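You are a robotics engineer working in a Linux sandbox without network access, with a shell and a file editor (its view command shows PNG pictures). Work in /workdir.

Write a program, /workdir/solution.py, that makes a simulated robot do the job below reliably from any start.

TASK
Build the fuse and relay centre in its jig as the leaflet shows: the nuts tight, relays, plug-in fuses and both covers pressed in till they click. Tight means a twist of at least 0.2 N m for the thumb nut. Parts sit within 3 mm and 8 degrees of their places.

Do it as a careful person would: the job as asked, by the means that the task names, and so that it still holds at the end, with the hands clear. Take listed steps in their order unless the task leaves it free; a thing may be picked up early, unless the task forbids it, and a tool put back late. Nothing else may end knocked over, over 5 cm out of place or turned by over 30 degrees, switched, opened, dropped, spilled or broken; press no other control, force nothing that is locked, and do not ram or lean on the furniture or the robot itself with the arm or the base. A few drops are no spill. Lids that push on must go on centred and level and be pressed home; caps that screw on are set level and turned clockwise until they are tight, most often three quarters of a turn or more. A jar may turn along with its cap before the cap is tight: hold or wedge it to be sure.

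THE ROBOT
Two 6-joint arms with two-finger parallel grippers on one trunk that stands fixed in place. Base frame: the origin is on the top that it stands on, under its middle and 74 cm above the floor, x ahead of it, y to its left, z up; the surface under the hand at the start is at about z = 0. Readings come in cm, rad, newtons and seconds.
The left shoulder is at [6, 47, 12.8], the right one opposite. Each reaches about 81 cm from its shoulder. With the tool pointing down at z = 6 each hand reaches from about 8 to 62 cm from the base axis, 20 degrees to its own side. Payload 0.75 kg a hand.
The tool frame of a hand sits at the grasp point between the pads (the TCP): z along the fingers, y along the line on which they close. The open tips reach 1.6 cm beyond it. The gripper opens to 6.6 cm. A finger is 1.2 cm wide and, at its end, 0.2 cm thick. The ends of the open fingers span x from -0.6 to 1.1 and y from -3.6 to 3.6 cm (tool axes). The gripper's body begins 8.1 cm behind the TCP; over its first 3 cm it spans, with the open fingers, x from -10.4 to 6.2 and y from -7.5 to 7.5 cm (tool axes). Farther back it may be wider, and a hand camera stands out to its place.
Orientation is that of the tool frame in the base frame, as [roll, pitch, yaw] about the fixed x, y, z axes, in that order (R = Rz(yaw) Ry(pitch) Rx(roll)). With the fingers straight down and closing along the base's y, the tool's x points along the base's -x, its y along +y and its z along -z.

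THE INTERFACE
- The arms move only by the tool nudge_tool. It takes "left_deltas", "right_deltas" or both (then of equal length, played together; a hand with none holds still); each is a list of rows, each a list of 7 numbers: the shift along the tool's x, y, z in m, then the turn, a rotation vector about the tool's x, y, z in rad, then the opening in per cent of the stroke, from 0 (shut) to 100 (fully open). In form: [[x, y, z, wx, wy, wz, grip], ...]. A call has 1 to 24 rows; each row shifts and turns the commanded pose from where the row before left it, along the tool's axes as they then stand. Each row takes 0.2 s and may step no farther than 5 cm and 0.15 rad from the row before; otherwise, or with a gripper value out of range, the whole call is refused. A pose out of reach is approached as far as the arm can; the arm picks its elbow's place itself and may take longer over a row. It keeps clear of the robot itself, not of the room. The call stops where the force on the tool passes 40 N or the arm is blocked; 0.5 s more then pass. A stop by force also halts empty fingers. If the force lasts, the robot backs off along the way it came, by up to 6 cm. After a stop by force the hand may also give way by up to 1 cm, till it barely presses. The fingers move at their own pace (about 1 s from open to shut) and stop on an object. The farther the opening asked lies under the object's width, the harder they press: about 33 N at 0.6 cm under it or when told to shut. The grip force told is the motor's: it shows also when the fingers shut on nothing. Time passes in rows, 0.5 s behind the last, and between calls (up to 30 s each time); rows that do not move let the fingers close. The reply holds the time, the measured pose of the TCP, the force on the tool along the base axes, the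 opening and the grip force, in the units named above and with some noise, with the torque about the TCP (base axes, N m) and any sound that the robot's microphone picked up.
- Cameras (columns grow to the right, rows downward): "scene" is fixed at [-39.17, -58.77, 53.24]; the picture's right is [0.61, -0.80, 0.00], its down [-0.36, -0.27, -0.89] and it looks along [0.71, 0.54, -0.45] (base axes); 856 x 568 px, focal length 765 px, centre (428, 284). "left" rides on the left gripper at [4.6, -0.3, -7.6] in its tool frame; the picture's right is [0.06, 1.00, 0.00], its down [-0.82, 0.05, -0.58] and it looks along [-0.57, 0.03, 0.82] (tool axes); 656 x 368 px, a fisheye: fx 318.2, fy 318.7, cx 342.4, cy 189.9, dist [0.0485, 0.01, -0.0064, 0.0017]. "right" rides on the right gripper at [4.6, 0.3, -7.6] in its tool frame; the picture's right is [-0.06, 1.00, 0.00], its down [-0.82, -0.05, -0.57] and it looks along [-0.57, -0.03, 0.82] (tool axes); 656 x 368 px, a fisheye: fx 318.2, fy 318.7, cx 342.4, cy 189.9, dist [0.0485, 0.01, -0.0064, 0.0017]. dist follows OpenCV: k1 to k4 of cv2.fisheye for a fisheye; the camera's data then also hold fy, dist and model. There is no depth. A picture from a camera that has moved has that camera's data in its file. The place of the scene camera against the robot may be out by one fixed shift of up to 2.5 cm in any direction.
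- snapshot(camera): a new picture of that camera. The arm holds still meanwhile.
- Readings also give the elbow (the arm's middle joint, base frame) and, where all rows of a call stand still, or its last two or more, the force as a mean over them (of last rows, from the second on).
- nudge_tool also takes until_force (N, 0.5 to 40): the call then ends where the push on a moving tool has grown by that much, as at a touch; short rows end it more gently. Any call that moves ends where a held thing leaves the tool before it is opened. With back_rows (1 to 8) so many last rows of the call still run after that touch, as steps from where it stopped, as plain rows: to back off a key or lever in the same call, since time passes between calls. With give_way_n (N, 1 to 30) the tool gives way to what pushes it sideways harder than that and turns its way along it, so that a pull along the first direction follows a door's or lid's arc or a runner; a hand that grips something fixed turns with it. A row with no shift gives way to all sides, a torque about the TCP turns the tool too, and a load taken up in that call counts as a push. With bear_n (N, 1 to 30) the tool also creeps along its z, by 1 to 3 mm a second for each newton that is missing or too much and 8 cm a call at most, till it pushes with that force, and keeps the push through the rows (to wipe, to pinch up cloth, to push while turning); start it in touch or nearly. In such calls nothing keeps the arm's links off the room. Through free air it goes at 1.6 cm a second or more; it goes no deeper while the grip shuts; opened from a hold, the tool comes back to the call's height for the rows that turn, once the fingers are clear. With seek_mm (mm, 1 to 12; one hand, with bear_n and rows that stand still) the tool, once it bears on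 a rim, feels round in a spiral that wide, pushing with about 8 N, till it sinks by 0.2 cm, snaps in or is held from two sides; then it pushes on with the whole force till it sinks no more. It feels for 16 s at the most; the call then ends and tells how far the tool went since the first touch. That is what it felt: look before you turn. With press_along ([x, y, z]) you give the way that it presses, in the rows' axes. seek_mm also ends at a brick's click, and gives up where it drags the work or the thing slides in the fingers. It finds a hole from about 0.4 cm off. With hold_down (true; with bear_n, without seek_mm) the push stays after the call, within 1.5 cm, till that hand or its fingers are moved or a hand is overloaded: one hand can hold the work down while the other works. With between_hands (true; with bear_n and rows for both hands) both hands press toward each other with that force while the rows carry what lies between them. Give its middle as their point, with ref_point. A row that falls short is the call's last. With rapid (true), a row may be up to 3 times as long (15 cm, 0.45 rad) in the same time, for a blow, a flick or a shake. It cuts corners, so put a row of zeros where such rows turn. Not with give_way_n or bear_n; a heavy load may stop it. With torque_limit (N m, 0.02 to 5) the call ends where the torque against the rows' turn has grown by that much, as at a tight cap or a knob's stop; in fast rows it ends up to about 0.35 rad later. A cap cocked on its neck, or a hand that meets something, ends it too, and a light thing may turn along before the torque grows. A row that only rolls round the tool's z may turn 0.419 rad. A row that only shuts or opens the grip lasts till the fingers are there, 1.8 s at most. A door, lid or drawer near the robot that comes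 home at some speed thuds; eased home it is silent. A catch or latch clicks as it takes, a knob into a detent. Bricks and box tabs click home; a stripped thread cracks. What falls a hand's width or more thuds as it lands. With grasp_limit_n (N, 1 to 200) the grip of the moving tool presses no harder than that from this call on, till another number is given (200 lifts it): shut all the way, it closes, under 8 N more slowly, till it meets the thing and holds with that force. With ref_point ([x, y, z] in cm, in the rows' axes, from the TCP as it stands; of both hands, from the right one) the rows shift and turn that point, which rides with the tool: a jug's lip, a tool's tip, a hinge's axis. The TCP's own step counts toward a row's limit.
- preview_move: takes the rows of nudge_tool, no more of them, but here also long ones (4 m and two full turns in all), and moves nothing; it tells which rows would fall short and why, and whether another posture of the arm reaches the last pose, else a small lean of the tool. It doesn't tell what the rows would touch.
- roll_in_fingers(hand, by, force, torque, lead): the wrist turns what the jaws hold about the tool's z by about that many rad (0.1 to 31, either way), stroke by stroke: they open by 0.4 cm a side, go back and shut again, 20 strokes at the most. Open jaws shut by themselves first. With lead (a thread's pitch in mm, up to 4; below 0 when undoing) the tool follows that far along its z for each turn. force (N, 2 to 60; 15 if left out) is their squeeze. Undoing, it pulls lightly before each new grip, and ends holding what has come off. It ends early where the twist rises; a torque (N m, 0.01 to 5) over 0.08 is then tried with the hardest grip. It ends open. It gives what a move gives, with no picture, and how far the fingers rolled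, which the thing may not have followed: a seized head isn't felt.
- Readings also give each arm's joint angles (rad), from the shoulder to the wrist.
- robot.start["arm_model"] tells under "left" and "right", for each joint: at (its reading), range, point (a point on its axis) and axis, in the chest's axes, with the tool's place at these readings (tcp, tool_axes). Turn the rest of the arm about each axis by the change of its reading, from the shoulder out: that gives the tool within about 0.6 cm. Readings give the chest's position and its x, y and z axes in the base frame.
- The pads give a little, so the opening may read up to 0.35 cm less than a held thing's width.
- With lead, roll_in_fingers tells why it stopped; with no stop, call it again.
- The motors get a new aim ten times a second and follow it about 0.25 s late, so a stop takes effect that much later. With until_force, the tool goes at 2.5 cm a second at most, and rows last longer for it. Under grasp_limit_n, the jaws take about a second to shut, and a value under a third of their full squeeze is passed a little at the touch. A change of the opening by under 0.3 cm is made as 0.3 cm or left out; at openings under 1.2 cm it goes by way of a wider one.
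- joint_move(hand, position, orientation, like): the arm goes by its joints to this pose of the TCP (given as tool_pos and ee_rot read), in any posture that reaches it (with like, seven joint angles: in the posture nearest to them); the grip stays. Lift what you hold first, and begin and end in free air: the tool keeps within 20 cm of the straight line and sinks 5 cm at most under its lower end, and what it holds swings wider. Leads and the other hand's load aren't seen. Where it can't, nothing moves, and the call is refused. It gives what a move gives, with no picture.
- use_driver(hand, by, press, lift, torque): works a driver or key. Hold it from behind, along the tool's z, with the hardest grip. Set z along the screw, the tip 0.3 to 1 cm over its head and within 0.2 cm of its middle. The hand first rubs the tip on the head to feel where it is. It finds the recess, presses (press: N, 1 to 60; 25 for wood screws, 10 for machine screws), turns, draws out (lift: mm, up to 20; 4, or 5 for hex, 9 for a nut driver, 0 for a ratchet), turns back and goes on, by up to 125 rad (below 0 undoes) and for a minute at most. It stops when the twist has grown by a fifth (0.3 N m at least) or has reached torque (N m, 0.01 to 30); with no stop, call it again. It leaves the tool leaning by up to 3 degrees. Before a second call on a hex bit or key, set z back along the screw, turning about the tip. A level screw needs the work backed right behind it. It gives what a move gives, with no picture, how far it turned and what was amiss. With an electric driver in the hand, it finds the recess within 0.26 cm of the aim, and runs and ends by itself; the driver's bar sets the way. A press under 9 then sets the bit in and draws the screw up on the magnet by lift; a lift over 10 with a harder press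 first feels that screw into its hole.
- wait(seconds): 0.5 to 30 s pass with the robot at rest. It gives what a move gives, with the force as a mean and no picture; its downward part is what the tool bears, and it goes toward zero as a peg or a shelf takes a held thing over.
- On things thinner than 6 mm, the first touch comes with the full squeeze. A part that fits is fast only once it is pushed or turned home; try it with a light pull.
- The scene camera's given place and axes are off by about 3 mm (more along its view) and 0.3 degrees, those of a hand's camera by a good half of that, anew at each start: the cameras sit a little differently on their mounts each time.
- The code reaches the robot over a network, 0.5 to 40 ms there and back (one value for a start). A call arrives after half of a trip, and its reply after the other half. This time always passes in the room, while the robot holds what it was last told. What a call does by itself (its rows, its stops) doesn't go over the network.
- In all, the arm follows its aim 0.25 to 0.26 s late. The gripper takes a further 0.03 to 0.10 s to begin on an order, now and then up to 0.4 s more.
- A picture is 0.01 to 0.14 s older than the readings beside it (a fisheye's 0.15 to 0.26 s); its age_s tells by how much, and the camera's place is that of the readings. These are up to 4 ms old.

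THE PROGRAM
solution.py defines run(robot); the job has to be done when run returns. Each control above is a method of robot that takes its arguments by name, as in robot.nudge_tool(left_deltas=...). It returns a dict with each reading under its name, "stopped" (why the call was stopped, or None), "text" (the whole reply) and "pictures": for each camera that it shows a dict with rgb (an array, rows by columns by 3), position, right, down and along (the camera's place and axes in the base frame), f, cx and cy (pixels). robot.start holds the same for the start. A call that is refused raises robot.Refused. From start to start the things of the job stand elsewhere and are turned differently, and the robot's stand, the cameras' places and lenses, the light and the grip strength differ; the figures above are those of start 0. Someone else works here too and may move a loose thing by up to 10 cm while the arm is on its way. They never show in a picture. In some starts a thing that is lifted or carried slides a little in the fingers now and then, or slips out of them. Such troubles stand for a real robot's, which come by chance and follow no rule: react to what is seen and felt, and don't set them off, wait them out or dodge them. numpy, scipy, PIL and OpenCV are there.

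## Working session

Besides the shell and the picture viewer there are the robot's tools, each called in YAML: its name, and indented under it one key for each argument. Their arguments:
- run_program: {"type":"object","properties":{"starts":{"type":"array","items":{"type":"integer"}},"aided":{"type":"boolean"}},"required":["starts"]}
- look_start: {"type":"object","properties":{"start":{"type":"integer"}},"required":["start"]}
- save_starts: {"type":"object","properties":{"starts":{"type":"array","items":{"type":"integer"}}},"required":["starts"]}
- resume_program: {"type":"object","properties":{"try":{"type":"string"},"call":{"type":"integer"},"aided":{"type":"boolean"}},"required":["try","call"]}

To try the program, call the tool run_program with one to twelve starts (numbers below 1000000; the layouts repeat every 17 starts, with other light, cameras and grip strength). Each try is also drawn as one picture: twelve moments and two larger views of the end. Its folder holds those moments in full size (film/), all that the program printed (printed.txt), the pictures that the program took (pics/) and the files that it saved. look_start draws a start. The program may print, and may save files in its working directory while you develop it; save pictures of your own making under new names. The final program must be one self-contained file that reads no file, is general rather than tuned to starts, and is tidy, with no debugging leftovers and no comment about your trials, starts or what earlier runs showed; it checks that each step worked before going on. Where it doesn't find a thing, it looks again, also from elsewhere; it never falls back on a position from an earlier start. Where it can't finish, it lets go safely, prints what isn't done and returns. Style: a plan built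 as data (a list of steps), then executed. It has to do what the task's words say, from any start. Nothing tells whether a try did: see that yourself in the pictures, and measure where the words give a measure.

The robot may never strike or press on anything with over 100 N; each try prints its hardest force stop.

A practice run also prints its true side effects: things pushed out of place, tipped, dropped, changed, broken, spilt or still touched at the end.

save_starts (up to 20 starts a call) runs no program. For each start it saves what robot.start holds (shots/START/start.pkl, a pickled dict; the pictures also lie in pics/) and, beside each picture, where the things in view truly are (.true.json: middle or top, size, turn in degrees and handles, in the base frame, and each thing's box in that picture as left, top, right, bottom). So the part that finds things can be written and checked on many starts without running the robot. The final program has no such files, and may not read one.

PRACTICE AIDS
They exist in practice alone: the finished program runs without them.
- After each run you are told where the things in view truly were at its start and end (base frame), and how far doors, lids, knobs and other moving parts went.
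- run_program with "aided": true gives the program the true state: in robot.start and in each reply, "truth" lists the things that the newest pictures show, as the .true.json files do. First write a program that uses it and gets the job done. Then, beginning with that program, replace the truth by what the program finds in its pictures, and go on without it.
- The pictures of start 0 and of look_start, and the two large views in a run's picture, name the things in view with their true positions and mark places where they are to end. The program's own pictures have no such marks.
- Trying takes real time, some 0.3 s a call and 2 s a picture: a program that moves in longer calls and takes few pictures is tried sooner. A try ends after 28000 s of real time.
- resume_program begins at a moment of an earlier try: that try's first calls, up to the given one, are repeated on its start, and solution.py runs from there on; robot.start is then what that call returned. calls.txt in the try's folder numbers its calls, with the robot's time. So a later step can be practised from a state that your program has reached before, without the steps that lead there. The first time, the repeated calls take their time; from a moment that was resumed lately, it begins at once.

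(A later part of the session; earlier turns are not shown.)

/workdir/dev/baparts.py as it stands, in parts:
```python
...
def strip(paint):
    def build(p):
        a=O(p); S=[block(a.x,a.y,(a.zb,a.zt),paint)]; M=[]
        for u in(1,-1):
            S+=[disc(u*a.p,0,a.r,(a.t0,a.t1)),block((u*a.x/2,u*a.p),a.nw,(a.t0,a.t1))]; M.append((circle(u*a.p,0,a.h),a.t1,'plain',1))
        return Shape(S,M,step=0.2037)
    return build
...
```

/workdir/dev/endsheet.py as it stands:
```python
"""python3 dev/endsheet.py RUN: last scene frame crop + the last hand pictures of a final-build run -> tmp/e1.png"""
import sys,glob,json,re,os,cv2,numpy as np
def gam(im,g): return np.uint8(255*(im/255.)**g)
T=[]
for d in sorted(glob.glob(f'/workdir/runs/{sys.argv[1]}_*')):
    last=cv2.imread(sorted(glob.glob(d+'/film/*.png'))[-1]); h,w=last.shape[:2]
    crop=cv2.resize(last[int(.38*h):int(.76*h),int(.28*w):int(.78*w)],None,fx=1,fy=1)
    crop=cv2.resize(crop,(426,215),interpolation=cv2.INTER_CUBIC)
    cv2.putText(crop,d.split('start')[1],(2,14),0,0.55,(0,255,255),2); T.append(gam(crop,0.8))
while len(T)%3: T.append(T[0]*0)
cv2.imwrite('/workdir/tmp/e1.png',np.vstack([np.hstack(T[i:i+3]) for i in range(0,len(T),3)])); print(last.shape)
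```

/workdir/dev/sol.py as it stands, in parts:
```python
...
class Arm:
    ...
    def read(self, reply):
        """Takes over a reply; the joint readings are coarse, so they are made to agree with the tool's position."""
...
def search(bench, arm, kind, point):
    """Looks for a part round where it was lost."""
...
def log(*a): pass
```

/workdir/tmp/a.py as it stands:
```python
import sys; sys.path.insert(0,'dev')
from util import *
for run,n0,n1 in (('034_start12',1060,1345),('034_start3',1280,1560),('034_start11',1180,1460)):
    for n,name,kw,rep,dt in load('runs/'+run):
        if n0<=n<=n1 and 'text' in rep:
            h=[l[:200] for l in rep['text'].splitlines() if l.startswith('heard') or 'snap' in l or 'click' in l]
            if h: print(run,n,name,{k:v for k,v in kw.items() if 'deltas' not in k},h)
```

run_program:
  starts: [210,211,212,213,214,215,216,217,218,219,220,221]

```text
start 210: the program ran to its end; ended at 2035 s after 1602 calls; force stops 4, the hardest at 42 N; side effects: none; picture: runs/052_start210/film.png
truly, at the start (base frame, cm): copper busbar middle [41.4, 12.2, 1.2], turned -170.0 degrees; strip fuse middle [39.3, 21.0, 1.6], turned 153.0 degrees; strip fuse middle [28.8, 34.9, 1.0], turned 172.0 degrees; power relay middle [2.5, -25.8, 1.3], turned -81.0 degrees; power relay middle [43.0, -50.8, 1.3], turned -76.0 degrees; micro relay middle [45.1, -23.4, 0.8], turned -55.0 degrees; micro relay middle [43.4, -5.6, 0.8], turned 96.0 degrees; plug-in fuse middle [17.7, -8.9, 0.5], turned 135.0 degrees; plug-in fuse middle [36.8, -27.4, 0.5], turned -173.0 degrees; plug-in fuse middle [23.1, -25.0, 0.9], turned -90.0 degrees; plug-in fuse middle [29.0, -25.1, 1.0], turned -90.0 degrees; plug-in fuse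 middle [34.8, -52.8, 0.5], turned 162.0 degrees; plug-in fuse middle [59.7, -50.6, 0.5], turned 130.0 degrees; thumb nut middle [18.3, 1.4, 1.1], turned 48.0 degrees; thumb nut middle [32.2, 26.7, 1.9], turned 86.0 degrees; thumb nut middle [9.6, -0.2, 1.1], turned -66.0 degrees
truly, at the end (base frame, cm): copper busbar middle [30.5, 4.2, 4.7], turned 90.0 degrees; strip fuse middle [33.0, 1.6, 4.6], turned 90.0 degrees; strip fuse middle [27.8, 1.6, 4.6], turned 90.0 degrees; power relay middle [33.1, -6.8, 3.7], turned -90.0 degrees; power relay middle [27.9, -6.8, 3.7], turned -90.0 degrees; micro relay middle [33.1, -11.0, 3.7], turned -90.0 degrees; micro relay middle [27.9, -11.0, 3.7], turned -90.0 degrees; plug-in fuse middle [27.9, -16.7, 3.4], turned -90.0 degrees; plug-in fuse middle [33.1, -14.1, 3.4], turned -90.0 degrees; plug-in fuse middle [27.9, -14.1, 3.5], turned -90.0 degrees; plug-in fuse middle [33.1, -19.3, 3.4], turned -90.0 degrees; plug-in fuse middle [33.1, -16.7, 3.5], turned -90.0 degrees; plug-in fuse middle [27.9, -19.3, 3.4], turned -90.0 degrees; thumb nut middle [33.1, -1.0, 5.5], turned 12.0 degrees; thumb nut middle [27.9, 4.1, 5.5], turned -4.0 degrees; thumb nut middle [27.9, -1.0, 5.5], turned 75.0 degrees
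END troubles 0 t=2035 calls=1602 cpu=105 real=3100

start 211: the program ran to its end; ended at 2179 s after 1719 calls; force stops 1, the hardest at 41 N; side effects: none; picture: runs/052_start211/film.png
truly, at the start (base frame, cm): copper busbar middle [34.5, 35.4, 1.8], turned 1.0 degrees; strip fuse middle [41.7, 12.6, 0.7], turned -15.0 degrees; strip fuse middle [17.9, 6.3, 0.7], turned 76.0 degrees; power relay middle [21.6, -14.8, 1.8], turned 165.0 degrees; power relay middle [28.3, -53.4, 1.3], turned 44.0 degrees; micro relay middle [3.2, -26.9, 0.8], turned 145.0 degrees; micro relay middle [13.7, -15.4, 0.8], turned 86.0 degrees; plug-in fuse middle [15.1, -30.2, 0.5], turned 74.0 degrees; plug-in fuse middle [19.1, -22.8, 0.5], turned 174.0 degrees; plug-in fuse middle [17.0, -39.4, 0.5], turned -91.0 degrees; plug-in fuse middle [8.5, -14.7, 0.5], turned -42.0 degrees; plug-in fuse middle [47.2, -34.5, 0.5], turned -155.0 degrees; plug-in fuse middle [64.7, -32.4, 0.5], turned 92.0 degrees; thumb nut middle [9.7, 33.4, 1.1], turned 8.0 degrees; thumb nut middle [14.5, 23.8, 1.1], turned 116.0 degrees; thumb nut middle [44.9, 35.0, 1.9], turned -173.0 degrees
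truly, at the end (base frame, cm): copper busbar middle [30.5, 4.2, 4.7], turned -90.0 degrees; strip fuse middle [33.0, 1.6, 4.6], turned -90.0 degrees; strip fuse middle [27.9, 1.6, 4.6], turned 90.0 degrees; power relay middle [27.9, -6.8, 3.7], turned -90.0 degrees; power relay middle [33.1, -6.8, 3.7], turned -90.0 degrees; micro relay middle [33.1, -11.0, 3.7], turned -90.0 degrees; micro relay middle [27.8, -11.0, 3.7], turned -90.0 degrees; plug-in fuse middle [33.1, -14.1, 3.4], turned -90.0 degrees; plug-in fuse middle [27.8, -16.7, 3.4], turned -90.0 degrees; plug-in fuse middle [27.8, -14.1, 3.4], turned -90.0 degrees; plug-in fuse middle [33.1, -19.3, 3.4], turned -90.0 degrees; plug-in fuse middle [33.0, -16.7, 3.4], turned -90.0 degrees; plug-in fuse middle [27.9, -19.3, 3.5], turned -90.0 degrees; thumb nut middle [33.1, 4.1, 5.5], turned -68.0 degrees; thumb nut middle [27.9, 4.2, 5.5], turned -54.0 degrees; thumb nut middle [27.9, -0.9, 5.5], turned 98.0 degrees
Setback at thumb nut 2, far row: stopped in row 1 (left hand): the held thing left the tool; the commanded pose is now the measured one
Setback at thumb nut 2, far row: the nut is not on its stud
Setback at micro relay, far row: no free way
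END troubles 3 t=2179 calls=1719 cpu=111 real=3456

start 212: the program ran to its end; ended at 2055 s after 1591 calls; force stops 0; side effects: none; picture: runs/052_start212/film.png
truly, at the start (base frame, cm): copper busbar middle [21.3, 16.8, 0.7], turned -104.0 degrees; strip fuse middle [17.7, 8.1, 0.7], turned -68.0 degrees; strip fuse middle [50.2, 23.9, 0.7], turned 3.0 degrees; power relay middle [10.3, -5.0, 1.3], turned -138.0 degrees; power relay middle [16.6, -17.3, 1.3], turned -175.0 degrees; micro relay middle [11.1, -34.8, 0.8], turned 60.0 degrees; micro relay middle [17.2, -1.5, 0.8], turned 114.0 degrees; plug-in fuse middle [7.3, -29.0, 0.5], turned -171.0 degrees; plug-in fuse middle [31.8, -47.1, 0.5], turned -178.0 degrees; plug-in fuse middle [64.4, -29.3, 0.5], turned 52.0 degrees; plug-in fuse middle [43.1, -17.3, 0.5], turned -66.0 degrees; plug-in fuse middle [25.6, -47.1, 0.5], turned 42.0 degrees; plug-in fuse middle [46.0, -5.1, 0.5], turned 137.0 degrees; thumb nut middle [16.7, 38.8, 1.1], turned 89.0 degrees; thumb nut middle [41.0, 23.2, 1.9], turned -96.0 degrees; thumb nut middle [12.1, 26.5, 1.1], turned 92.0 degrees
truly, at the end (base frame, cm): copper busbar middle [30.4, 9.1, 4.7], turned -90.0 degrees; strip fuse middle [33.0, 6.5, 4.6], turned -90.0 degrees; strip fuse middle [27.8, 6.6, 4.6], turned 90.0 degrees; power relay middle [27.9, -1.8, 3.7], turned -90.0 degrees; power relay middle [33.1, -1.8, 3.7], turned -90.0 degrees; micro relay middle [33.1, -6.0, 3.7], turned -90.0 degrees; micro relay middle [27.9, -6.0, 3.7], turned -90.0 degrees; plug-in fuse middle [33.1, -9.1, 3.4], turned -90.0 degrees; plug-in fuse middle [27.9, -11.7, 3.4], turned -90.0 degrees; plug-in fuse middle [33.1, -14.3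, 3.4], turned -90.0 degrees; plug-in fuse middle [27.9, -9.1, 3.5], turned -90.0 degrees; plug-in fuse middle [33.1, -11.7, 3.5], turned -90.0 degrees; plug-in fuse middle [27.9, -14.3, 3.4], turned -90.0 degrees; thumb nut middle [33.1, 9.1, 5.5], turned -45.0 degrees; thumb nut middle [33.1, 4.0, 5.5], turned 91.0 degrees; thumb nut middle [27.9, 9.1, 5.5], turned -142.0 degrees
Setback at 60 A fuse, near row: the fingers missed it
END troubles 1 t=2056 calls=1591 cpu=92 real=3204

start 213: the program ran to its end; ended at 2038 s after 1563 calls; force stops 1, the hardest at 40 N; side effects: none; picture: runs/052_start213/film.png
truly, at the start (base frame, cm): copper busbar middle [24.9, 23.2, 1.5], turned 13.0 degrees; strip fuse middle [25.4, 47.8, 0.7], turned -130.0 degrees; strip fuse middle [34.2, 26.5, 1.6], turned 147.0 degrees; power relay middle [21.0, -7.2, 1.7], turned 157.0 degrees; power relay middle [43.8, -37.9, 1.3], turned 168.0 degrees; micro relay middle [39.7, -9.4, 1.0], turned -48.0 degrees; micro relay middle [32.2, -17.4, 0.8], turned -174.0 degrees; plug-in fuse middle [23.0, -13.9, 1.3], turned -143.0 degrees; plug-in fuse middle [46.2, -24.6, 0.5], turned -24.0 degrees; plug-in fuse middle [39.1, -18.0, 0.5], turned 89.0 degrees; plug-in fuse middle [13.1, -7.0, 0.5], turned 162.0 degrees; plug-in fuse middle [13.8, -13.6, 0.5], turned -85.0 degrees; plug-in fuse middle [21.5, 0.4, 0.7], turned -145.0 degrees; thumb nut middle [12.2, 30.6, 1.1], turned 104.0 degrees; thumb nut middle [16.6, 25.4, 1.1], turned -40.0 degrees; thumb nut middle [17.9, 8.5, 1.1], turned 147.0 degrees
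truly, at the end (base frame, cm): copper busbar middle [30.4, 14.1, 4.7], turned -90.0 degrees; strip fuse middle [33.0, 11.6, 4.6], turned 90.0 degrees; strip fuse middle [27.8, 11.6, 4.6], turned 90.0 degrees; power relay middle [27.9, 3.2, 3.7], turned -90.0 degrees; power relay middle [33.1, 3.2, 3.7], turned -90.0 degrees; micro relay middle [27.8, -1.0, 3.7], turned -90.0 degrees; micro relay middle [33.1, -1.0, 3.7], turned -90.0 degrees; plug-in fuse middle [33.1, -4.1, 3.4], turned -90.0 degrees; plug-in fuse middle [27.8, -6.7, 3.4], turned -90.0 degrees; plug-in fuse middle [33.1, -9.3, 3.4], turned -90.0 degrees; plug-in fuse middle [27.8, -4.1, 3.4], turned -90.0 degrees; plug-in fuse middle [33.1, -6.7, 3.4], turned -90.0 degrees; plug-in fuse middle [27.9, -9.3, 3.5], turned -90.0 degrees; thumb nut middle [33.1, 14.1, 5.5], turned -80.0 degrees; thumb nut middle [27.9, 14.1, 5.5], turned -143.0 degrees; thumb nut middle [27.9, 9.0, 5.5], turned -92.0 degrees
END troubles 0 t=2038 calls=1563 cpu=106 real=3302

start 214: the program ran to its end; ended at 2131 s after 1617 calls; force stops 1, the hardest at 40 N; side effects: none; picture: runs/052_start214/film.png
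truly, at the start (base frame, cm): copper busbar middle [15.3, 26.6, 0.7], turned -67.0 degrees; strip fuse middle [13.8, 0.8, 0.7], turned 92.0 degrees; strip fuse middle [18.6, 12.0, 0.7], turned -117.0 degrees; power relay middle [9.1, -21.4, 1.3], turned -176.0 degrees; power relay middle [61.1, -19.2, 1.3], turned 57.0 degrees; micro relay middle [38.4, -48.2, 0.8], turned -7.0 degrees; micro relay middle [45.7, 2.2, 0.8], turned -134.0 degrees; plug-in fuse middle [24.4, -50.1, 0.5], turned -106.0 degrees; plug-in fuse middle [16.2, -16.0, 0.5], turned -134.0 degrees; plug-in fuse middle [9.2, -8.4, 0.5], turned -113.0 degrees; plug-in fuse middle [31.4, -46.4, 0.5], turned -3.0 degrees; plug-in fuse middle [44.8, -10.9, 0.5], turned 23.0 degrees; plug-in fuse middle [18.5, -8.7, 0.5], turned -175.0 degrees; thumb nut middle [26.9, 18.3, 1.9], turned -177.0 degrees; thumb nut middle [9.4, 11.7, 1.1], turned -11.0 degrees; thumb nut middle [18.1, 42.5, 1.1], turned -73.0 degrees
truly, at the end (base frame, cm): copper busbar middle [30.4, 9.2, 4.7], turned -90.0 degrees; strip fuse middle [33.0, 6.6, 4.6], turned 89.0 degrees; strip fuse middle [27.8, 6.6, 4.6], turned -90.0 degrees; power relay middle [33.1, -1.8, 3.7], turned -90.0 degrees; power relay middle [27.9, -1.8, 3.7], turned -90.0 degrees; micro relay middle [33.1, -6.0, 3.7], turned -90.0 degrees; micro relay middle [27.9, -6.0, 3.7], turned -90.0 degrees; plug-in fuse middle [33.1, -9.1, 3.4], turned -90.0 degrees; plug-in fuse middle [27.8, -11.7, 3.4], turned -90.0 degrees; plug-in fuse middle [33.0, -14.3, 3.4], turned -90.0 degrees; plug-in fuse middle [27.8, -9.1, 3.4], turned -90.0 degrees; plug-in fuse middle [33.0, -11.7, 3.4], turned -90.0 degrees; plug-in fuse middle [27.8, -14.3, 3.4],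 turned -90.0 degrees; thumb nut middle [27.9, 9.2, 5.5], turned 101.0 degrees; thumb nut middle [33.1, 4.1, 5.5], turned -113.0 degrees; thumb nut middle [33.1, 9.2, 5.5], turned 116.0 degrees
Setback at thumb nut 1, far row: it is no longer where it was
END troubles 1 t=2131 calls=1617 cpu=98 real=3305

start 215: the program ran to its end; ended at 2089 s after 1625 calls; force stops 1, the hardest at 41 N; side effects: none; picture: runs/052_start215/film.png
truly, at the start (base frame, cm): copper busbar middle [16.7, 23.5, 0.7], turned -154.0 degrees; strip fuse middle [15.8, 0.7, 0.7], turned 149.0 degrees; strip fuse middle [43.8, 21.8, 0.8], turned 140.0 degrees; power relay middle [21.0, -17.4, 1.5], turned 179.0 degrees; power relay middle [33.3, -25.8, 1.3], turned -113.0 degrees; micro relay middle [37.0, -56.7, 0.8], turned -70.0 degrees; micro relay middle [14.3, -5.8, 0.8], turned -141.0 degrees; plug-in fuse middle [20.3, -7.6, 0.5], turned -23.0 degrees; plug-in fuse middle [43.1, -21.5, 0.5], turned -153.0 degrees; plug-in fuse middle [59.8, -34.4, 0.5], turned 70.0 degrees; plug-in fuse middle [43.5, -28.2, 0.5], turned 62.0 degrees; plug-in fuse middle [22.6, -54.3, 0.5], turned -75.0 degrees; plug-in fuse middle [21.7, -23.4, 0.7], turned -174.0 degrees; thumb nut middle [34.6, 31.6, 1.9], turned -69.0 degrees; thumb nut middle [27.4, 42.2, 1.1], turned 50.0 degrees; thumb nut middle [11.9, 13.7, 1.1], turned 171.0 degrees
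truly, at the end (base frame, cm): copper busbar middle [30.4, 4.2, 4.7], turned 90.0 degrees; strip fuse middle [33.0, 1.6, 4.6], turned 90.0 degrees; strip fuse middle [27.8, 1.6, 4.6], turned 90.0 degrees; power relay middle [33.1, -6.7, 3.7], turned -90.0 degrees; power relay middle [27.9, -6.7, 3.7], turned -90.0 degrees; micro relay middle [33.1, -10.9, 3.7], turned -90.0 degrees; micro relay middle [27.9, -10.9, 3.7], turned -90.0 degrees; plug-in fuse middle [33.1, -14.0, 3.5], turned -90.0 degrees; plug-in fuse middle [27.9, -16.6, 3.4], turned -90.0 degrees; plug-in fuse middle [33.1, -19.2, 3.4], turned -90.0 degrees; plug-in fuse middle [27.9, -14.0, 3.4], turned -90.0 degrees; plug-in fuse middle [33.1, -16.6, 3.4], turned -90.0 degrees; plug-in fuse middle [27.9, -19.2, 3.5], turned -90.0 degrees; thumb nut middle [27.9, 4.2, 5.5], turned 112.0 degrees; thumb nut middle [33.1, 4.2, 5.5], turned -51.0 degrees; thumb nut middle [33.1, -0.9, 5.5], turned -83.0 degrees
Setback at 30 A fuse, far row: no free way
END troubles 1 t=2089 calls=1625 cpu=101 real=3196

start 216: the program ran to its end; ended at 2290 s after 1793 calls; force stops 3, the hardest at 40 N; side effects: none; picture: runs/052_start216/film.png
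truly, at the start (base frame, cm): copper busbar middle [18.4, 10.9, 0.7], turned 23.0 degrees; strip fuse middle [19.6, 48.3, 0.7], turned 118.0 degrees; strip fuse middle [30.7, 21.5, 1.1], turned 34.0 degrees; power relay middle [15.9, -4.7, 1.3], turned 18.0 degrees; power relay middle [34.5, -40.2, 1.3], turned -32.0 degrees; micro relay middle [19.3, -13.7, 0.8], turned 168.0 degrees; micro relay middle [44.5, 3.8, 0.8], turned 47.0 degrees; plug-in fuse middle [38.9, -15.7, 0.5], turned 71.0 degrees; plug-in fuse middle [12.6, -19.0, 0.5], turned 67.0 degrees; plug-in fuse middle [32.3, -46.7, 0.5], turned -158.0 degrees; plug-in fuse middle [9.8, 0.1, 0.5], turned 55.0 degrees; plug-in fuse middle [43.6, -3.2, 0.5], turned -7.0 degrees; plug-in fuse middle [29.2, -17.7, 0.5], turned -10.0 degrees; thumb nut middle [24.6, 21.8, 1.3], turned 177.0 degrees; thumb nut middle [12.8, 10.0, 1.1], turned 21.0 degrees; thumb nut middle [42.4, 9.2, 1.1], turned -112.0 degrees
truly, at the end (base frame, cm): copper busbar middle [30.4, 14.2, 4.7], turned -90.0 degrees; strip fuse middle [33.0, 11.6, 4.6], turned 90.0 degrees; strip fuse middle [27.8, 11.7, 4.6], turned -91.0 degrees; power relay middle [27.9, 3.3, 3.7], turned -90.0 degrees; power relay middle [33.1, 3.3, 3.7], turned -90.0 degrees; micro relay middle [33.1, -0.9, 3.7], turned -90.0 degrees; micro relay middle [27.9, -0.9, 3.7], turned -90.0 degrees; plug-in fuse middle [27.8, -6.6, 3.4], turned -90.0 degrees; plug-in fuse middle [33.1, -4.0, 3.4], turned -90.0 degrees; plug-in fuse middle [27.8, -4.0, 3.5], turned -90.0 degrees; plug-in fuse middle [33.1, -9.2, 3.4], turned -90.0 degrees; plug-in fuse middle [33.1, -6.6, 3.4], turned -90.0 degrees; plug-in fuse middle [27.9, -9.2, 3.4], turned -90.0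 degrees; thumb nut middle [27.9, 14.2, 5.5], turned 175.0 degrees; thumb nut middle [33.1, 9.1, 5.5], turned -179.0 degrees; thumb nut middle [27.9, 9.1, 5.5], turned -160.0 degrees
Setback at power relay, far row: it did not click
Setback at power relay, near row: it does not go in
END troubles 2 t=2290 calls=1793 cpu=110 real=3613

start 217: the program ran to its end; ended at 2065 s after 1646 calls; force stops 4, the hardest at 43 N; side effects: none; picture: runs/052_start217/film.png
truly, at the start (base frame, cm): copper busbar middle [19.1, 6.0, 0.7], turned 76.0 degrees; strip fuse middle [13.2, 13.4, 0.9], turned 172.0 degrees; strip fuse middle [60.1, 22.6, 0.7], turned 81.0 degrees; power relay middle [23.3, -38.0, 2.7], turned 0.0 degrees; power relay middle [26.8, -50.2, 1.3], turned 26.0 degrees; micro relay middle [14.6, -14.6, 0.8], turned -91.0 degrees; micro relay middle [8.2, -22.4, 0.8], turned 179.0 degrees; plug-in fuse middle [29.1, -56.1, 0.5], turned 77.0 degrees; plug-in fuse middle [13.3, -35.8, 0.5], turned -163.0 degrees; plug-in fuse middle [39.7, -7.3, 0.7], turned -12.0 degrees; plug-in fuse middle [41.6, -20.0, 0.5], turned 76.0 degrees; plug-in fuse middle [38.0, -26.3, 0.5], turned -119.0 degrees; plug-in fuse middle [30.6, -27.8, 0.5], turned 114.0 degrees; thumb nut middle [37.5, 16.0, 1.1], turned -9.0 degrees; thumb nut middle [42.6, 5.3, 1.1], turned -179.0 degrees; thumb nut middle [11.8, -7.3, 1.1], turned -119.0 degrees
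truly, at the end (base frame, cm): copper busbar middle [30.4, 4.1, 4.7], turned 90.0 degrees; strip fuse middle [33.0, 1.6, 4.6], turned -90.0 degrees; strip fuse middle [27.8, 1.6, 4.6], turned 90.0 degrees; power relay middle [33.1, -6.8, 3.7], turned 90.0 degrees; power relay middle [27.9, -6.8, 3.7], turned -90.0 degrees; micro relay middle [27.9, -11.0, 3.7], turned -90.0 degrees; micro relay middle [33.1, -11.0, 3.7], turned -90.0 degrees; plug-in fuse middle [27.9, -16.7, 3.4], turned -90.0 degrees; plug-in fuse middle [33.1, -14.1, 3.4], turned -90.0 degrees; plug-in fuse middle [33.1, -19.3, 3.4], turned -90.0 degrees; plug-in fuse middle [27.9, -14.1, 3.5], turned -90.0 degrees; plug-in fuse middle [33.1, -16.7, 3.4], turned -90.0 degrees; plug-in fuse middle [27.9, -19.3, 3.4], turned -90.0 degrees; thumb nut middle [33.1, 4.2, 5.5], turned 155.0 degrees; thumb nut middle [27.9, -0.9, 5.5], turned 82.0 degrees; thumb nut middle [33.1, -0.9, 5.5], turned 106.0 degrees
Setback at 150 A strip fuse: the fingers did not get down to it
Setback at 150 A strip fuse: the fingers did not get down to it
Setback at power relay, far row: it did not click
END troubles 3 t=2065 calls=1646 cpu=105 real=3288

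start 218: the program ran to its end; ended at 1965 s after 1534 calls; force stops 3, the hardest at 40 N; side effects: none; picture: runs/052_start218/film.png
truly, at the start (base frame, cm): copper busbar middle [23.0, 23.6, 0.7], turned 92.0 degrees; strip fuse middle [45.0, 44.6, 0.7], turned 10.0 degrees; strip fuse middle [13.9, 31.7, 0.7], turned 38.0 degrees; power relay middle [31.6, -16.3, 1.3], turned 83.0 degrees; power relay middle [6.2, -15.2, 1.3], turned -37.0 degrees; micro relay middle [16.3, -9.4, 0.8], turned 8.0 degrees; micro relay middle [5.2, -8.7, 0.8], turned 136.0 degrees; plug-in fuse middle [13.2, 12.0, 0.5], turned 124.0 degrees; plug-in fuse middle [43.3, -14.5, 0.5], turned 91.0 degrees; plug-in fuse middle [44.0, -7.0, 0.5], turned -13.0 degrees; plug-in fuse middle [25.5, -45.9, 0.5], turned -9.0 degrees; plug-in fuse middle [7.4, -25.5, 0.5], turned 59.0 degrees; plug-in fuse middle [15.8, -1.3, 0.5], turned 60.0 degrees; thumb nut middle [37.7, 21.4, 1.1], turned -124.0 degrees; thumb nut middle [30.2, 47.9, 1.1], turned 85.0 degrees; thumb nut middle [43.6, 23.4, 1.1], turned 54.0 degrees
truly, at the end (base frame, cm): copper busbar middle [30.5, 14.1, 4.7], turned 90.0 degrees; strip fuse middle [33.1, 11.6, 4.6], turned -90.0 degrees; strip fuse middle [28.0, 11.6, 4.6], turned 90.0 degrees; power relay middle [27.9, 3.2, 3.7], turned -90.0 degrees; power relay middle [33.1, 3.2, 3.7], turned -90.0 degrees; micro relay middle [27.9, -1.0, 3.7], turned -90.0 degrees; micro relay middle [33.1, -1.0, 3.7], turned -90.0 degrees; plug-in fuse middle [27.9, -6.7, 3.4], turned -90.0 degrees; plug-in fuse middle [33.1, -4.1, 3.4], turned -90.0 degrees; plug-in fuse middle [33.0, -9.3, 3.4], turned -90.0 degrees; plug-in fuse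 middle [27.9, -4.1, 3.4], turned -90.0 degrees; plug-in fuse middle [33.0, -6.7, 3.4], turned -90.0 degrees; plug-in fuse middle [27.9, -9.3, 3.4], turned -90.0 degrees; thumb nut middle [27.9, 14.2, 5.5], turned 160.0 degrees; thumb nut middle [33.1, 14.2, 5.5], turned -85.0 degrees; thumb nut middle [27.9, 9.1, 5.5], turned 141.0 degrees
END troubles 0 t=1965 calls=1534 cpu=97 real=2995

start 219: the program ran to its end; ended at 2246 s after 1741 calls; force stops 4, the hardest at 41 N; side effects: none; picture: runs/052_start219/film.png
truly, at the start (base frame, cm): copper busbar middle [44.1, 15.8, 0.7], turned -175.0 degrees; strip fuse middle [18.7, 39.9, 0.7], turned -82.0 degrees; strip fuse middle [43.1, 38.2, 1.5], turned 103.0 degrees; power relay middle [16.3, -14.8, 1.3], turned 60.0 degrees; power relay middle [10.7, -15.9, 1.3], turned -74.0 degrees; micro relay middle [14.1, -35.2, 0.8], turned 129.0 degrees; micro relay middle [33.0, -44.2, 0.8], turned 43.0 degrees; plug-in fuse middle [27.4, -51.0, 0.5], turned -31.0 degrees; plug-in fuse middle [42.1, -15.9, 0.5], turned 160.0 degrees; plug-in fuse middle [21.5, -0.6, 0.9], turned -180.0 degrees; plug-in fuse middle [41.7, -48.2, 0.5], turned 6.0 degrees; plug-in fuse middle [15.0, -22.3, 0.5], turned -2.0 degrees; plug-in fuse middle [40.0, -3.2, 0.5], turned -169.0 degrees; thumb nut middle [13.4, 3.1, 1.1], turned -53.0 degrees; thumb nut middle [44.3, 26.3, 1.3], turned -95.0 degrees; thumb nut middle [13.7, 15.1, 1.1], turned 72.0 degrees
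truly, at the end (base frame, cm): copper busbar middle [30.5, 9.2, 4.7], turned -90.0 degrees; strip fuse middle [33.1, 6.6, 4.6], turned 90.0 degrees; strip fuse middle [27.9, 6.6, 4.6], turned -90.0 degrees; power relay middle [27.9, -1.8, 3.7], turned -90.0 degrees; power relay middle [33.1, -1.8, 3.7], turned -90.0 degrees; micro relay middle [33.1, -6.0, 3.7], turned -90.0 degrees; micro relay middle [27.9, -6.0, 3.7], turned -90.0 degrees; plug-in fuse middle [33.1, -9.1, 3.4], turned -90.0 degrees; plug-in fuse middle [27.9, -11.7, 3.4], turned -90.0 degrees; plug-in fuse middle [33.1, -14.3, 3.4], turned -90.0 degrees; plug-in fuse middle [27.9, -9.1, 3.4], turned -90.0 degrees; plug-in fuse middle [33.1, -11.7, 3.4], turned -90.0 degrees; plug-in fuse middle [27.9, -14.3, 3.4], turned -90.0 degrees; thumb nut middle [27.9, 4.1, 5.5], turned 140.0 degrees; thumb nut middle [33.1, 4.1, 5.5], turned -87.0 degrees; thumb nut middle [28.0, 9.2, 5.5], turned -112.0 degrees
Setback at micro relay, near row: it did not click
Setback at micro relay, near row: it did not click
END troubles 2 t=2246 calls=1741 cpu=114 real=3507

start 220: the program ran to its end; ended at 2200 s after 1710 calls; force stops 2, the hardest at 41 N; side effects: none; picture: runs/052_start220/film.png
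truly, at the start (base frame, cm): copper busbar middle [17.6, 33.6, 0.7], turned -18.0 degrees; strip fuse middle [40.3, 22.1, 0.7], turned 97.0 degrees; strip fuse middle [39.8, 33.9, 1.5], turned -37.0 degrees; power relay middle [42.5, 0.1, 1.3], turned 178.0 degrees; power relay middle [30.4, -35.0, 1.3], turned -163.0 degrees; micro relay middle [16.7, 16.6, 0.8], turned -141.0 degrees; micro relay middle [14.6, 6.8, 0.8], turned -134.0 degrees; plug-in fuse middle [19.6, -11.3, 0.5], turned 143.0 degrees; plug-in fuse middle [11.9, -21.1, 0.5], turned 122.0 degrees; plug-in fuse middle [27.6, -10.7, 0.5], turned 163.0 degrees; plug-in fuse middle [20.5, 4.9, 0.5], turned 52.0 degrees; plug-in fuse middle [13.5, -29.3, 0.5], turned -165.0 degrees; plug-in fuse middle [17.2, -5.3, 0.5], turned 14.0 degrees; thumb nut middle [21.2, 54.3, 1.1], turned -118.0 degrees; thumb nut middle [45.1, 22.5, 1.1], turned 21.0 degrees; thumb nut middle [44.0, 5.6, 1.1], turned 5.0 degrees
truly, at the end (base frame, cm): copper busbar middle [30.5, 19.1, 4.7], turned -90.0 degrees; strip fuse middle [33.0, 16.6, 4.6], turned 90.0 degrees; strip fuse middle [27.9, 16.6, 4.6], turned -90.0 degrees; power relay middle [27.9, 8.2, 3.7], turned -90.0 degrees; power relay middle [33.1, 8.2, 3.8], turned -90.0 degrees; micro relay middle [27.9, 4.0, 3.7], turned -90.0 degrees; micro relay middle [33.0, 4.0, 3.7], turned -90.0 degrees; plug-in fuse middle [27.9, -1.7, 3.4], turned -90.0 degrees; plug-in fuse middle [33.0, 0.9, 3.5], turned -90.0 degrees; plug-in fuse middle [27.9, 0.9, 3.4], turned -90.0 degrees; plug-in fuse middle [33.0, -4.3, 3.4], turned -90.0 degrees; plug-in fuse middle [33.0, -1.7, 3.4], turned -90.0 degrees; plug-in fuse middle [27.8, -4.3, 3.4], turned -90.0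 degrees; thumb nut middle [33.1, 19.2, 5.5], turned 55.0 degrees; thumb nut middle [33.1, 14.1, 5.5], turned -149.0 degrees; thumb nut middle [27.9, 14.1, 5.5], turned -119.0 degrees
Setback at power relay, near row: it did not click
Setback at 60 A fuse, near row: stopped in row 21 (right hand): the held thing left the tool; the commanded pose is now the measured one
END troubles 2 t=2200 calls=1710 cpu=96 real=3301

start 221: the program ran to its end; ended at 2043 s after 1575 calls; force stops 1, the hardest at 40 N; side effects: none; picture: runs/052_start221/film.png
truly, at the start (base frame, cm): copper busbar middle [37.4, 42.6, 2.0], turned -53.0 degrees; strip fuse middle [18.1, 18.9, 0.7], turned -57.0 degrees; strip fuse middle [43.0, 19.3, 0.7], turned 100.0 degrees; power relay middle [40.2, -13.2, 1.5], turned 21.0 degrees; power relay middle [17.6, -14.7, 1.3], turned -61.0 degrees; micro relay middle [20.9, -5.7, 0.8], turned -111.0 degrees; micro relay middle [9.3, -3.5, 0.8], turned 91.0 degrees; plug-in fuse middle [44.0, -12.0, 0.5], turned 33.0 degrees; plug-in fuse middle [42.6, 6.3, 0.5], turned 58.0 degrees; plug-in fuse middle [40.8, 0.0, 0.5], turned -20.0 degrees; plug-in fuse middle [15.9, -5.3, 0.5], turned -105.0 degrees; plug-in fuse middle [4.8, -21.7, 0.5], turned -119.0 degrees; plug-in fuse middle [35.1, -18.1, 0.5], turned -27.0 degrees; thumb nut middle [41.4, 31.9, 1.9], turned 162.0 degrees; thumb nut middle [33.9, 48.7, 1.1], turned -123.0 degrees; thumb nut middle [9.7, 25.7, 1.1], turned -129.0 degrees
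truly, at the end (base frame, cm): copper busbar middle [30.6, 14.2, 4.7], turned -90.0 degrees; strip fuse middle [33.1, 11.6, 4.6], turned -90.0 degrees; strip fuse middle [28.0, 11.6, 4.6], turned 90.0 degrees; power relay middle [27.9, 3.2, 3.7], turned -90.0 degrees; power relay middle [33.1, 3.2, 3.7], turned -90.0 degrees; micro relay middle [27.9, -1.0, 3.7], turned -90.0 degrees; micro relay middle [33.1, -1.0, 3.7], turned -90.0 degrees; plug-in fuse middle [33.1, -4.1, 3.4], turned -90.0 degrees; plug-in fuse middle [27.9, -6.7, 3.4], turned -90.0 degrees; plug-in fuse middle [33.1, -9.3, 3.4], turned -90.0 degrees; plug-in fuse middle [27.9, -4.1, 3.5], turned -90.0 degrees; plug-in fuse middle [33.1, -6.7, 3.4], turned -90.0 degrees; plug-in fuse middle [27.9, -9.3, 3.5], turned -90.0 degrees; thumb nut middle [33.1, 9.1, 5.5], turned -72.0 degrees; thumb nut middle [27.9, 14.2, 5.5], turned 51.0 degrees; thumb nut middle [33.2, 14.2, 5.5], turned 10.0 degrees
END troubles 0 t=2043 calls=1575 cpu=104 real=3074
```

```bash
cd /workdir; export OMP_NUM_THREADS=1 OPENBLAS_NUM_THREADS=1; python3 dev/build.py final; diff solution.py old/final_050.py; grep -H -E "lagged|blocked" runs/052_*/log.txt | head; echo; for d in runs/052_*; do echo $(basename $d) $(grep -c TROUBLE $d/log.txt) $(grep -c "pressed" $d/log.txt) $(grep pressed $d/log.txt | grep -c -E "snap|click") $(tail -1 $d/log.txt | cut -c1-40); done
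```

```text
2476 lines
unused: []
974,977c974
<         """Comes down toward a pose step by step, so that each joint keeps to one side of its slack.
< 
<         A step that falls short without meeting any resistance is made a second time.
<         """
---
>         """Comes down toward a pose step by step, so that each joint keeps to one side of its slack."""
979,983c976,977
<             stop = shift(*height * way_up) @ goal
<             self.move(stop, 1.5, free=free)
<             if free and self.miss(stop) @ way_up < -0.9 and self.force[2] <= 6:
<                 self.move(stop, 1.5)
<             if free and self.miss(stop) @ way_up < -(0.5 if self.force[2] > 6 else 0.9):
---
>             self.move(shift(*height * way_up) @ goal, 1.5, free=free)
>             if free and self.miss(goal) @ way_up < -height - (0.5 if self.force[2] > 6 else 0.9):
runs/052_start216/log.txt: 874    lagged [-0.04  0.04 -1.19] [-0.2 -0.9 -4.2]

052_start210 0 10 10 1599 CKPT end t=2030 cpu=105 real=3096
052_start211 3 12 12 1716 CKPT end t=2174 cpu=111 real=3453
052_start212 1 12 12 1588 CKPT end t=2050 cpu=92 real=3200
052_start213 0 11 11 1560 CKPT end t=2031 cpu=106 real=3298
052_start214 1 11 11 1614 CKPT end t=2125 cpu=98 real=3301
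052_start215 1 12 12 1622 CKPT end t=2084 cpu=101 real=3193
052_start216 2 12 11 1790 CKPT end t=2284 cpu=110 real=3609
052_start217 3 12 11 1643 CKPT end t=2060 cpu=105 real=3285
052_start218 0 12 12 1531 CKPT end t=1959 cpu=97 real=2991
052_start219 2 14 12 1738 CKPT end t=2240 cpu=114 real=3504
052_start220 2 13 12 1707 CKPT end t=2194 cpu=96 real=3296
052_start221 0 11 11 1572 CKPT end t=2037 cpu=104 real=3070
```

```bash
cd /workdir; grep -A75 "CKPT thumb nut 2, far row" runs/052_start211/log.txt | cut -c1-170 | awk '/CKPT thumb nut 2, near/{exit} {print}' | grep -v -E " box | in hand" | head -60
```

```text
 471 CKPT thumb nut 2, far row t=610 cpu=58 real=862
 477   examine thumb nut 2 [15.32 15.71  1.52] up [-0.91  0.    0.41] score 0.01 doubt 0.86 odd 0.00
 489   stock thumb nut [17.7 21.9  1.3] merit 0.84 score 0.88 strength 14613
 495   examine thumb nut 2 [18.09 21.72  1.41] up [0.05 0.05 1.  ] score 0.75 doubt 0.56 odd 0.00
 495   move True left cost 0.27 tilts 4 0 width 2.6 [33.4 -1.2  7.9]
 498    last look 0.81 (was 0.75) seen 61 [-0.14 -0.08  0.03]
 504    at grip [ 0.07 -0.02 -0.07] [ 0.6 -0.9  3.4]
 505    shut 2.45 2.6
 518    over its place [ 0.02 -0.   -0.77] [0.1 0.5 0.3]
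 522    entered [-0.01  0.06 -0.01] [  6.9 -12.4   0. ]
 523    seated [-0.    0.04  0.09] [ 1.  -3.4  9.6]
 528    measure thumb nut 2, far row [-0.07 -0.08  0.63] angle 0.1 score 0.87 seen 61
 537    at nut [ 0.07 -0.19  0.27] [-0.9  2.6 -2.6] 0.01
 540    stroke 0 [0.33 0.08 0.04] [-0.4 -0.9 -0.6] 0.01 2.45
 544    stroke 1 [ 0.29  0.06 -0.12] [-3.1  3.2 -6. ] 0.0 2.47
 550    stroke 2 [0.58 0.08 0.07] [-0.8 -4.5 -3.1] 0.05 2.46
 554    stroke 3 [0.33 0.08 0.09] [-1.3  0.4 -4.4] 0.03 2.45
 558    stroke 4 [0.35 0.07 0.08] [ 0.1 -4.8  0.3] 0.05 2.45
 562    stroke 5 [0.32 0.06 0.05] [  3.3 -10.4   5.7] 0.03 2.45
 566    stroke 6 [ 0.35  0.06 -0.14] [-6.7  9.4 -2.8] 0.01 2.47
 572    stroke 7 [ 0.29  0.04 -0.07] [-2.2  1.4  0.5] 0.01 2.47
 577   TROUBLE thumb nut 2, far row stopped in row 1 (left hand): the held thing left the tool; the commanded pose is now the measured one
 583    measure thumb nut 2, far row [ 0.   -0.09 -0.  ] angle 0.4 score 0.86 seen 61
 592    at nut [ 0.1  -0.08 -0.44] [-4.2  7.6 -1.5] 0.0
 596   TROUBLE thumb nut 2, far row the nut is not on its stud
 601    measure thumb nut 2, far row [-0.01 -0.11  0.09] angle 0.5 score 0.87 seen 60
 610    at nut [ 0.11 -0.01 -0.07] [-2.1  4.1 -0.8] -0.0
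 613    stop 0 [ 0.28  0.1  -0.22] [-1.3  2.6 -2.6] [ 0.02  0.04 -0.22] stopped in row 7 (left hand): the torque grew by the amount asked; the commanded pose is now the m
 621    regrip [0.23 0.04 0.1 ] [-1.7  3.7 -1.5] 2.45
 626    twists [0.   0.27 0.34 0.32 0.4  0.43] [0.25 0.02 0.06] [-3.8  2.7 -0.1] 2.47
```

```bash
cd /workdir; grep -A140 "CKPT micro relay, near row" runs/052_start219/log.txt | cut -c1-150 | awk '/CKPT 20 A/{exit} {print}' | grep -E "touch|press|TROUBLE|measure|felt|seated" | head -60
```

```text
1009    felt [-0.06 -0.08  0.04] [ 0.4  2.5 -0.5] None []
1009    seated [-0.06 -0.08  0.04] [ 0.4  2.5 -0.5]
1014    measure micro relay, near row [ 0.09 -0.1   0.57] angle 0.9 score 0.78 seen 46
1024    touch [ 0.05 -0.12  0.01] [ 0.2  4.9 14.1]
1025    press 7 [ 0.04 -0.13  0.01] [ 0.2  6.7 18. ] []
1026    press 14 [ 0.06 -0.12  0.02] [-0.6  2.9 21.9] []
1027    press 21 [ 0.06 -0.11  0.02] [-0.9  2.2 25.1] []
1028    press 28 [ 0.06 -0.11  0.02] [ 0.1  2.9 29.3] []
1029    press 35 [ 0.08 -0.1   0.04] [-0.2  3.4 32.5] []
1030    pressed [ 0.13 -0.06  0.09] [-0.6  1.5  2.6] [] stopped in row 2 (right hand): the force on the tool passed its limit at 40 N (the readings ar
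1032   TROUBLE micro relay, near row it did not click
1037    measure micro relay, near row [-0.   -0.11  0.53] angle 1.0 score 0.87 seen 47
1046    touch [0.01 0.03 0.1 ] [ 0.1 -0.3 11.1]
1047    press 7 [0.01 0.02 0.1 ] [-1.5 -3.2 13.1] []
1048    press 14 [0.01 0.01 0.1 ] [-3.7 -5.3 13.5] []
1049    press 21 [0.01 0.01 0.11] [-0.6 -1.3 22.8] []
1050    press 28 [ 0.  -0.   0.1] [-2.5 -5.5 25.7] []
1051    press 35 [ 0.01 -0.    0.11] [-1.4 -0.7 30.6] []
1052    pressed [0.01 0.02 0.11] [-0.2  0.8  2.5] [] stopped in row 2 (right hand): the force on the tool passed its limit at 40 N (the readings are f
1054   TROUBLE micro relay, near row it did not click
1059    measure micro relay, near row [ 0.01 -0.05  0.47] angle 1.3 score 0.87 seen 47
1068    touch [-0.01 -0.03  0.06] [ 1.3  2.6 10.6]
1069    press 7 [-0.01 -0.02  0.07] [ 1.2  2.  15.9] []
1070    press 14 [ 0.   -0.02  0.07] [-0.1  1.  18.6] []
1071    press 21 [ 0.   -0.02  0.07] [-1.2  0.  22.2] []
1072    press 28 [ 0.   -0.01  0.07] [ 0.7  4.2 30.6] []
1073    pressed [-0.03  0.01  0.51] [0.7 2.1 4.1] ['heard: snap'] stopped in row 2 (right hand): the force on the tool passed its limit at 41 N (the r
```

```bash
cd /workdir; grep -B3 -A3 "no free way" runs/052_start211/log.txt runs/052_start215/log.txt runs/049_start130/log.txt | cut -d/ -f2- | sed 's/log.txt//' | cut -c1-165; echo; grep -A25 "TROUBLE 60 A" runs/052_start220/log.txt | cut -c1-140 | grep -v -E " box | in hand" | head -20; echo; grep -A60 "CKPT power relay, near" runs/052_start216/log.txt | cut -c1-140 | grep -E "over its|entered|felt|TROUBLE|move|lagged" | head -24
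```

```text
052_start211/- 884    at grip [ 0.04 -0.06  0.12] [0.1 1.2 3.4]
052_start211/- 885    shut 2.09 2.2
052_start211/- 888    in hand 0.61 seen 69 [-0.035 -0.007  0.02  -0.001 -0.031 -0.009]
052_start211/: 888   TROUBLE micro relay, far row no free way
052_start211/- 893    in hand 0.40 seen 65 [ 0.086 -0.016 -0.105  0.    -0.006 -0.009]
052_start211/- 897    put down [-0.01 -0.03 -0.15] [0.9 0.3 6.9]
052_start211/- 902    lies 0.49
--
052_start215/-1354    at grip [0.   0.01 0.19] [4.1 0.  2.1]
052_start215/-1355    shut 2.79 2.9
052_start215/-1358    in hand 0.63 seen 67 [-0.037 -0.006  0.091 -0.    -0.001  0.   ]
052_start215/:1358   TROUBLE 30 A fuse, far row no free way
052_start215/-1363    in hand 0.76 seen 67 [-0.034 -0.007  0.088  0.    -0.015  0.001]
052_start215/-1367    put down [-0.06  0.03 -0.23] [-1.3 -3.4 16.9]
052_start215/-1372    lies 0.68
--
049_start130/-1296    at grip [-0.04  0.03 -0.25] [2.1 0.8 2.1]
049_start130/-1297    shut 2.79 2.9
049_start130/-1300    in hand 0.65 seen 70 [-0.039 -0.008  0.057 -0.     0.003  0.002]
049_start130/:1300   TROUBLE 30 A fuse, far row no free way
049_start130/-1305    in hand 0.77 seen 70 [-0.036 -0.008  0.056  0.    -0.007  0.002]
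049_start130/-1309    put down [-0.04 -0.1  -0.04] [ 0.1 -2.4 13.8]
049_start130/-1314    lies 0.64

1513   TROUBLE 60 A fuse, near row stopped in row 21 (right hand): the held thing left the tool; the commanded pose is now the measured one
1526   stock 60 A fuse [ 46.  -36.1   0.1] merit 0.86 score 0.73 strength 17731
1532   examine 60 A fuse 2 [ 45.91 -36.12   0.32] up [-1.   -0.02 -0.01] score 0.67 doubt 0.61 odd 0.00
1532   move True right cost 2.34 tilts 45 45 width 2.9 [27.7 -5.7  5.6]
1535    last look 0.67 (was 0.67) seen 70 [0.02 0.06 0.  ]
1541    at grip [-0.07 -0.02  0.02] [ 0.9 -1.7  5.1]
1542    shut 2.8 2.9
1556    over its place [-0.03  0.   -0.47] [ 0.5 -0.2  0.3]
1560    entered [-0.14 -0.06 -0.34] [-1.4 -6.2 10.6]
1562    felt [ 0.01 -0.23  0.05] [-1.   0.3 -0.7] None []
1562    seated [ 0.01 -0.23  0.05] [-1.   0.3 -0.7]
1567    measure 60 A fuse, near row [-0.06  0.01  0.54] angle 2.0 score 0.79 seen 33
1577    touch [-0.07 -0.09 -0.05] [-0.2 -0.8  8.2]
1578    press 7 [-0.17 -0.08 -0.01] [-1.1 -2.8 11.7] []
1579    press 14 [-0.18 -0.07  0.01] [-0.5 -2.2 17.7] []
1580    press 21 [-0.17 -0.07  0.02] [ 0.6 -2.2 19.4] []
1581    press 28 [-0.15 -0.01  0.05] [-1.3 -4.8 20.9] []
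1582    press 35 [-0.14 -0.    0.08] [ 2.1  1.4 25.7] []
1583    press 42 [-0.11  0.04  0.48] [ 2.8  3.8 31.4] ['heard: snap']

 805   move False right cost 1.57 tilts 0 0 width 2.78 [ 44.2 -46.3   2.2]
 830   move True right cost 1.52 tilts 52 38 width 2.78 [27.7  2.5  5.4]
 854    over its place [-0.03  0.27 -0.5 ] [0.4 0.1 0.1]
 860    over its place [-0.03 -0.59 -0.21] [-7.   0.2  0.3]
 866    over its place [-0.02  0.28 -0.63] [ 5.5 -0.3 -0.1]
 870    entered [ 0.03  0.04 -0.64] [ -8.  -22.3  14. ]
 872    felt [ 0.11  0.05 -0.49] [ 1.   1.7 -1.4] None []
 874    lagged [-0.04  0.04 -1.19] [-0.2 -0.9 -4.2]
 879    over its place [ 0.04 -0.1  -0.44] [-1.7 -0.3  0.2]
 883    entered [-0.   -0.18 -0.76] [-3.1 -8.1 18.1]
 885    felt [ 0.12  0.15 -0.59] [ 0.2  1.  -1.1] None []
 891    over its place [-0.2   0.28 -0.51] [3.1 0.5 0.1]
 892   TROUBLE power relay, near row it does not go in
 907   move True right cost 1.50 tilts 52 38 width 2.78 [27.7  2.5  5.4]
 931    over its place [ 0.05  0.03 -0.33] [-0.9  0.2 -0.1]
 935    entered [-0.03 -0.05 -0.33] [-0.2 -4.1  7.7]
 937    felt [-0.04 -0.12 -0.03] [-1.3  0.4 -1.9] None []
```

```bash
cd /workdir; python3 - <<'E'
import glob,re,collections
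tab=collections.defaultdict(list); seq=collections.Counter()
for d in sorted(glob.glob('runs/04[3-9]_*')+glob.glob('runs/05[12]_*')):
    try: T=open(d+'/log.txt').read().splitlines()
    except FileNotFoundError: continue
    name=None; tr=0; last=None
    for l in T:
        if 'CKPT' in l: name=l.split('CKPT')[1].split('t=')[0].strip().split(',')[0]; tr=0
        if ' pressed ' in l:
            ok='heard' in l; m=re.search(r'limit at (\d+) N',l)
            if m or not ok: tab[tr].append((ok,int(m.group(1)) if m else 0))
            if ok: seq[(re.sub(r'\d+ A ','',name),tr)]+=1
            tr+=1
for k,v in sorted(tab.items()): print('attempt',k,'n',len(v),'clicked',sum(a for a,_ in v),'max reading',max(b for _,b in v))
print(sorted(seq.items()))
E
grep -B8 -A4 "TROUBLE micro" runs/049_start117/log.txt | cut -c1-150
```

```text
attempt 0 n 116 clicked 104 max reading 47
attempt 1 n 7 clicked 5 max reading 46
attempt 2 n 1 clicked 1 max reading 41
[(('fuse', 0), 329), (('micro relay', 0), 124), (('micro relay', 1), 2), (('micro relay', 2), 2), (('power relay', 0), 121), (('power relay', 1), 8), (('socket cover', 0), 55), (('stud cover', 0), 59)]
 929    press 28 [ 0.06 -0.17  0.28] [ 0.5  3.5 23.8] []
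 930    press 35 [ 0.06 -0.17  0.52] [-2.   0.  24.3] ['heard: snap']
 931    pressed [ 0.04 -0.18  0.52] [-1.9  2.5  6.3] ['heard: snap'] None
 933 CKPT micro relay, near row t=1260 cpu=60 real=1819
 939   examine micro relay 2 [ 32.89 -44.8    0.58] up [-1.    0.03 -0.02] score 0.49 doubt 0.42 odd 0.06
 939   move True right cost 1.87 tilts 46 45 width 2.2 [28.3 -7.2  5.4]
 942    last look 0.47 (was 0.49) seen 69 [-0.06  0.07 -0.02]
 948    at grip [ 0.02  0.05 -0.03] [-6.2 -4.1 13.3]
 949   TROUBLE micro relay, near row stopped in row 1 (right hand): the force on the tool passed its limit at 48 N (the readings are from after the st
 959   examine micro relay 2 [ 32.23 -44.3    0.6 ] up [-1.   -0.01 -0.02] score 0.64 doubt 0.42 odd 0.03
 959   move True right cost 2.84 tilts 46 45 width 2.2 [28.3 -7.2  5.4]
 963    last look 0.45 (was 0.64) seen 69 [ 0.07  0.08 -0.03]
 969    at grip [-0.14  0.11 -0.02] [ 0.6 -0.3  1.7]
```

```bash
cd /workdir; export OMP_NUM_THREADS=1 OPENBLAS_NUM_THREADS=1; python3 dev/verify.py 052 | tr '\n' ';' | cut -c1-700; echo; python3 dev/endsheet.py 052; python3 - <<'E'
import glob,re
tw=[]
for d in sorted(glob.glob('/workdir/runs/052_*')):
    last={}; name=None
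    for l in open(d+'/log.txt'):
        if 'CKPT' in l: name=l.split('CKPT')[1].split('t=')[0].strip()
        if 'twists' in l:
            v=[float(x) for x in re.search(r'twists \[([^\]]*)\]',l).group(1).split()]; last[name]=max(map(min,zip(v,v[1:])))
    tw+=list(last.values()); assert len(last)==4
print('nut twists',len(tw),min(tw),max(tw))
E
```

```text
210 231 LLLLLLLLLrrrrrrrr 0.22;211 243 LLLLLLLLrrrrrrrr 0.21;212 222 LLLLLLLLrrrrrrrr 0.24;213 220 LLLLLLLLrrrrrrrr 0.21;214 233 LLLLLLLLrrrrrrrr 0.39;215 228 LLLLLLLLLrrrrrrrr 0.30;216 252 LLLLLLLLrrrrrrr 0.22;217 230 LLLLLLLLrrrrrrrr 0.23;218 218 LLLLLLLLrrrrrrrr 0.25;219 250 LLLLLLLLrrrrrrrr 0.22;220 245 LLLLLLLLrrrrrrrrrL 0.23;221 223 LLLLLLLLLrrrrrrrr 0.29;

(400, 640, 3)
nut twists 48 0.33 0.44
```

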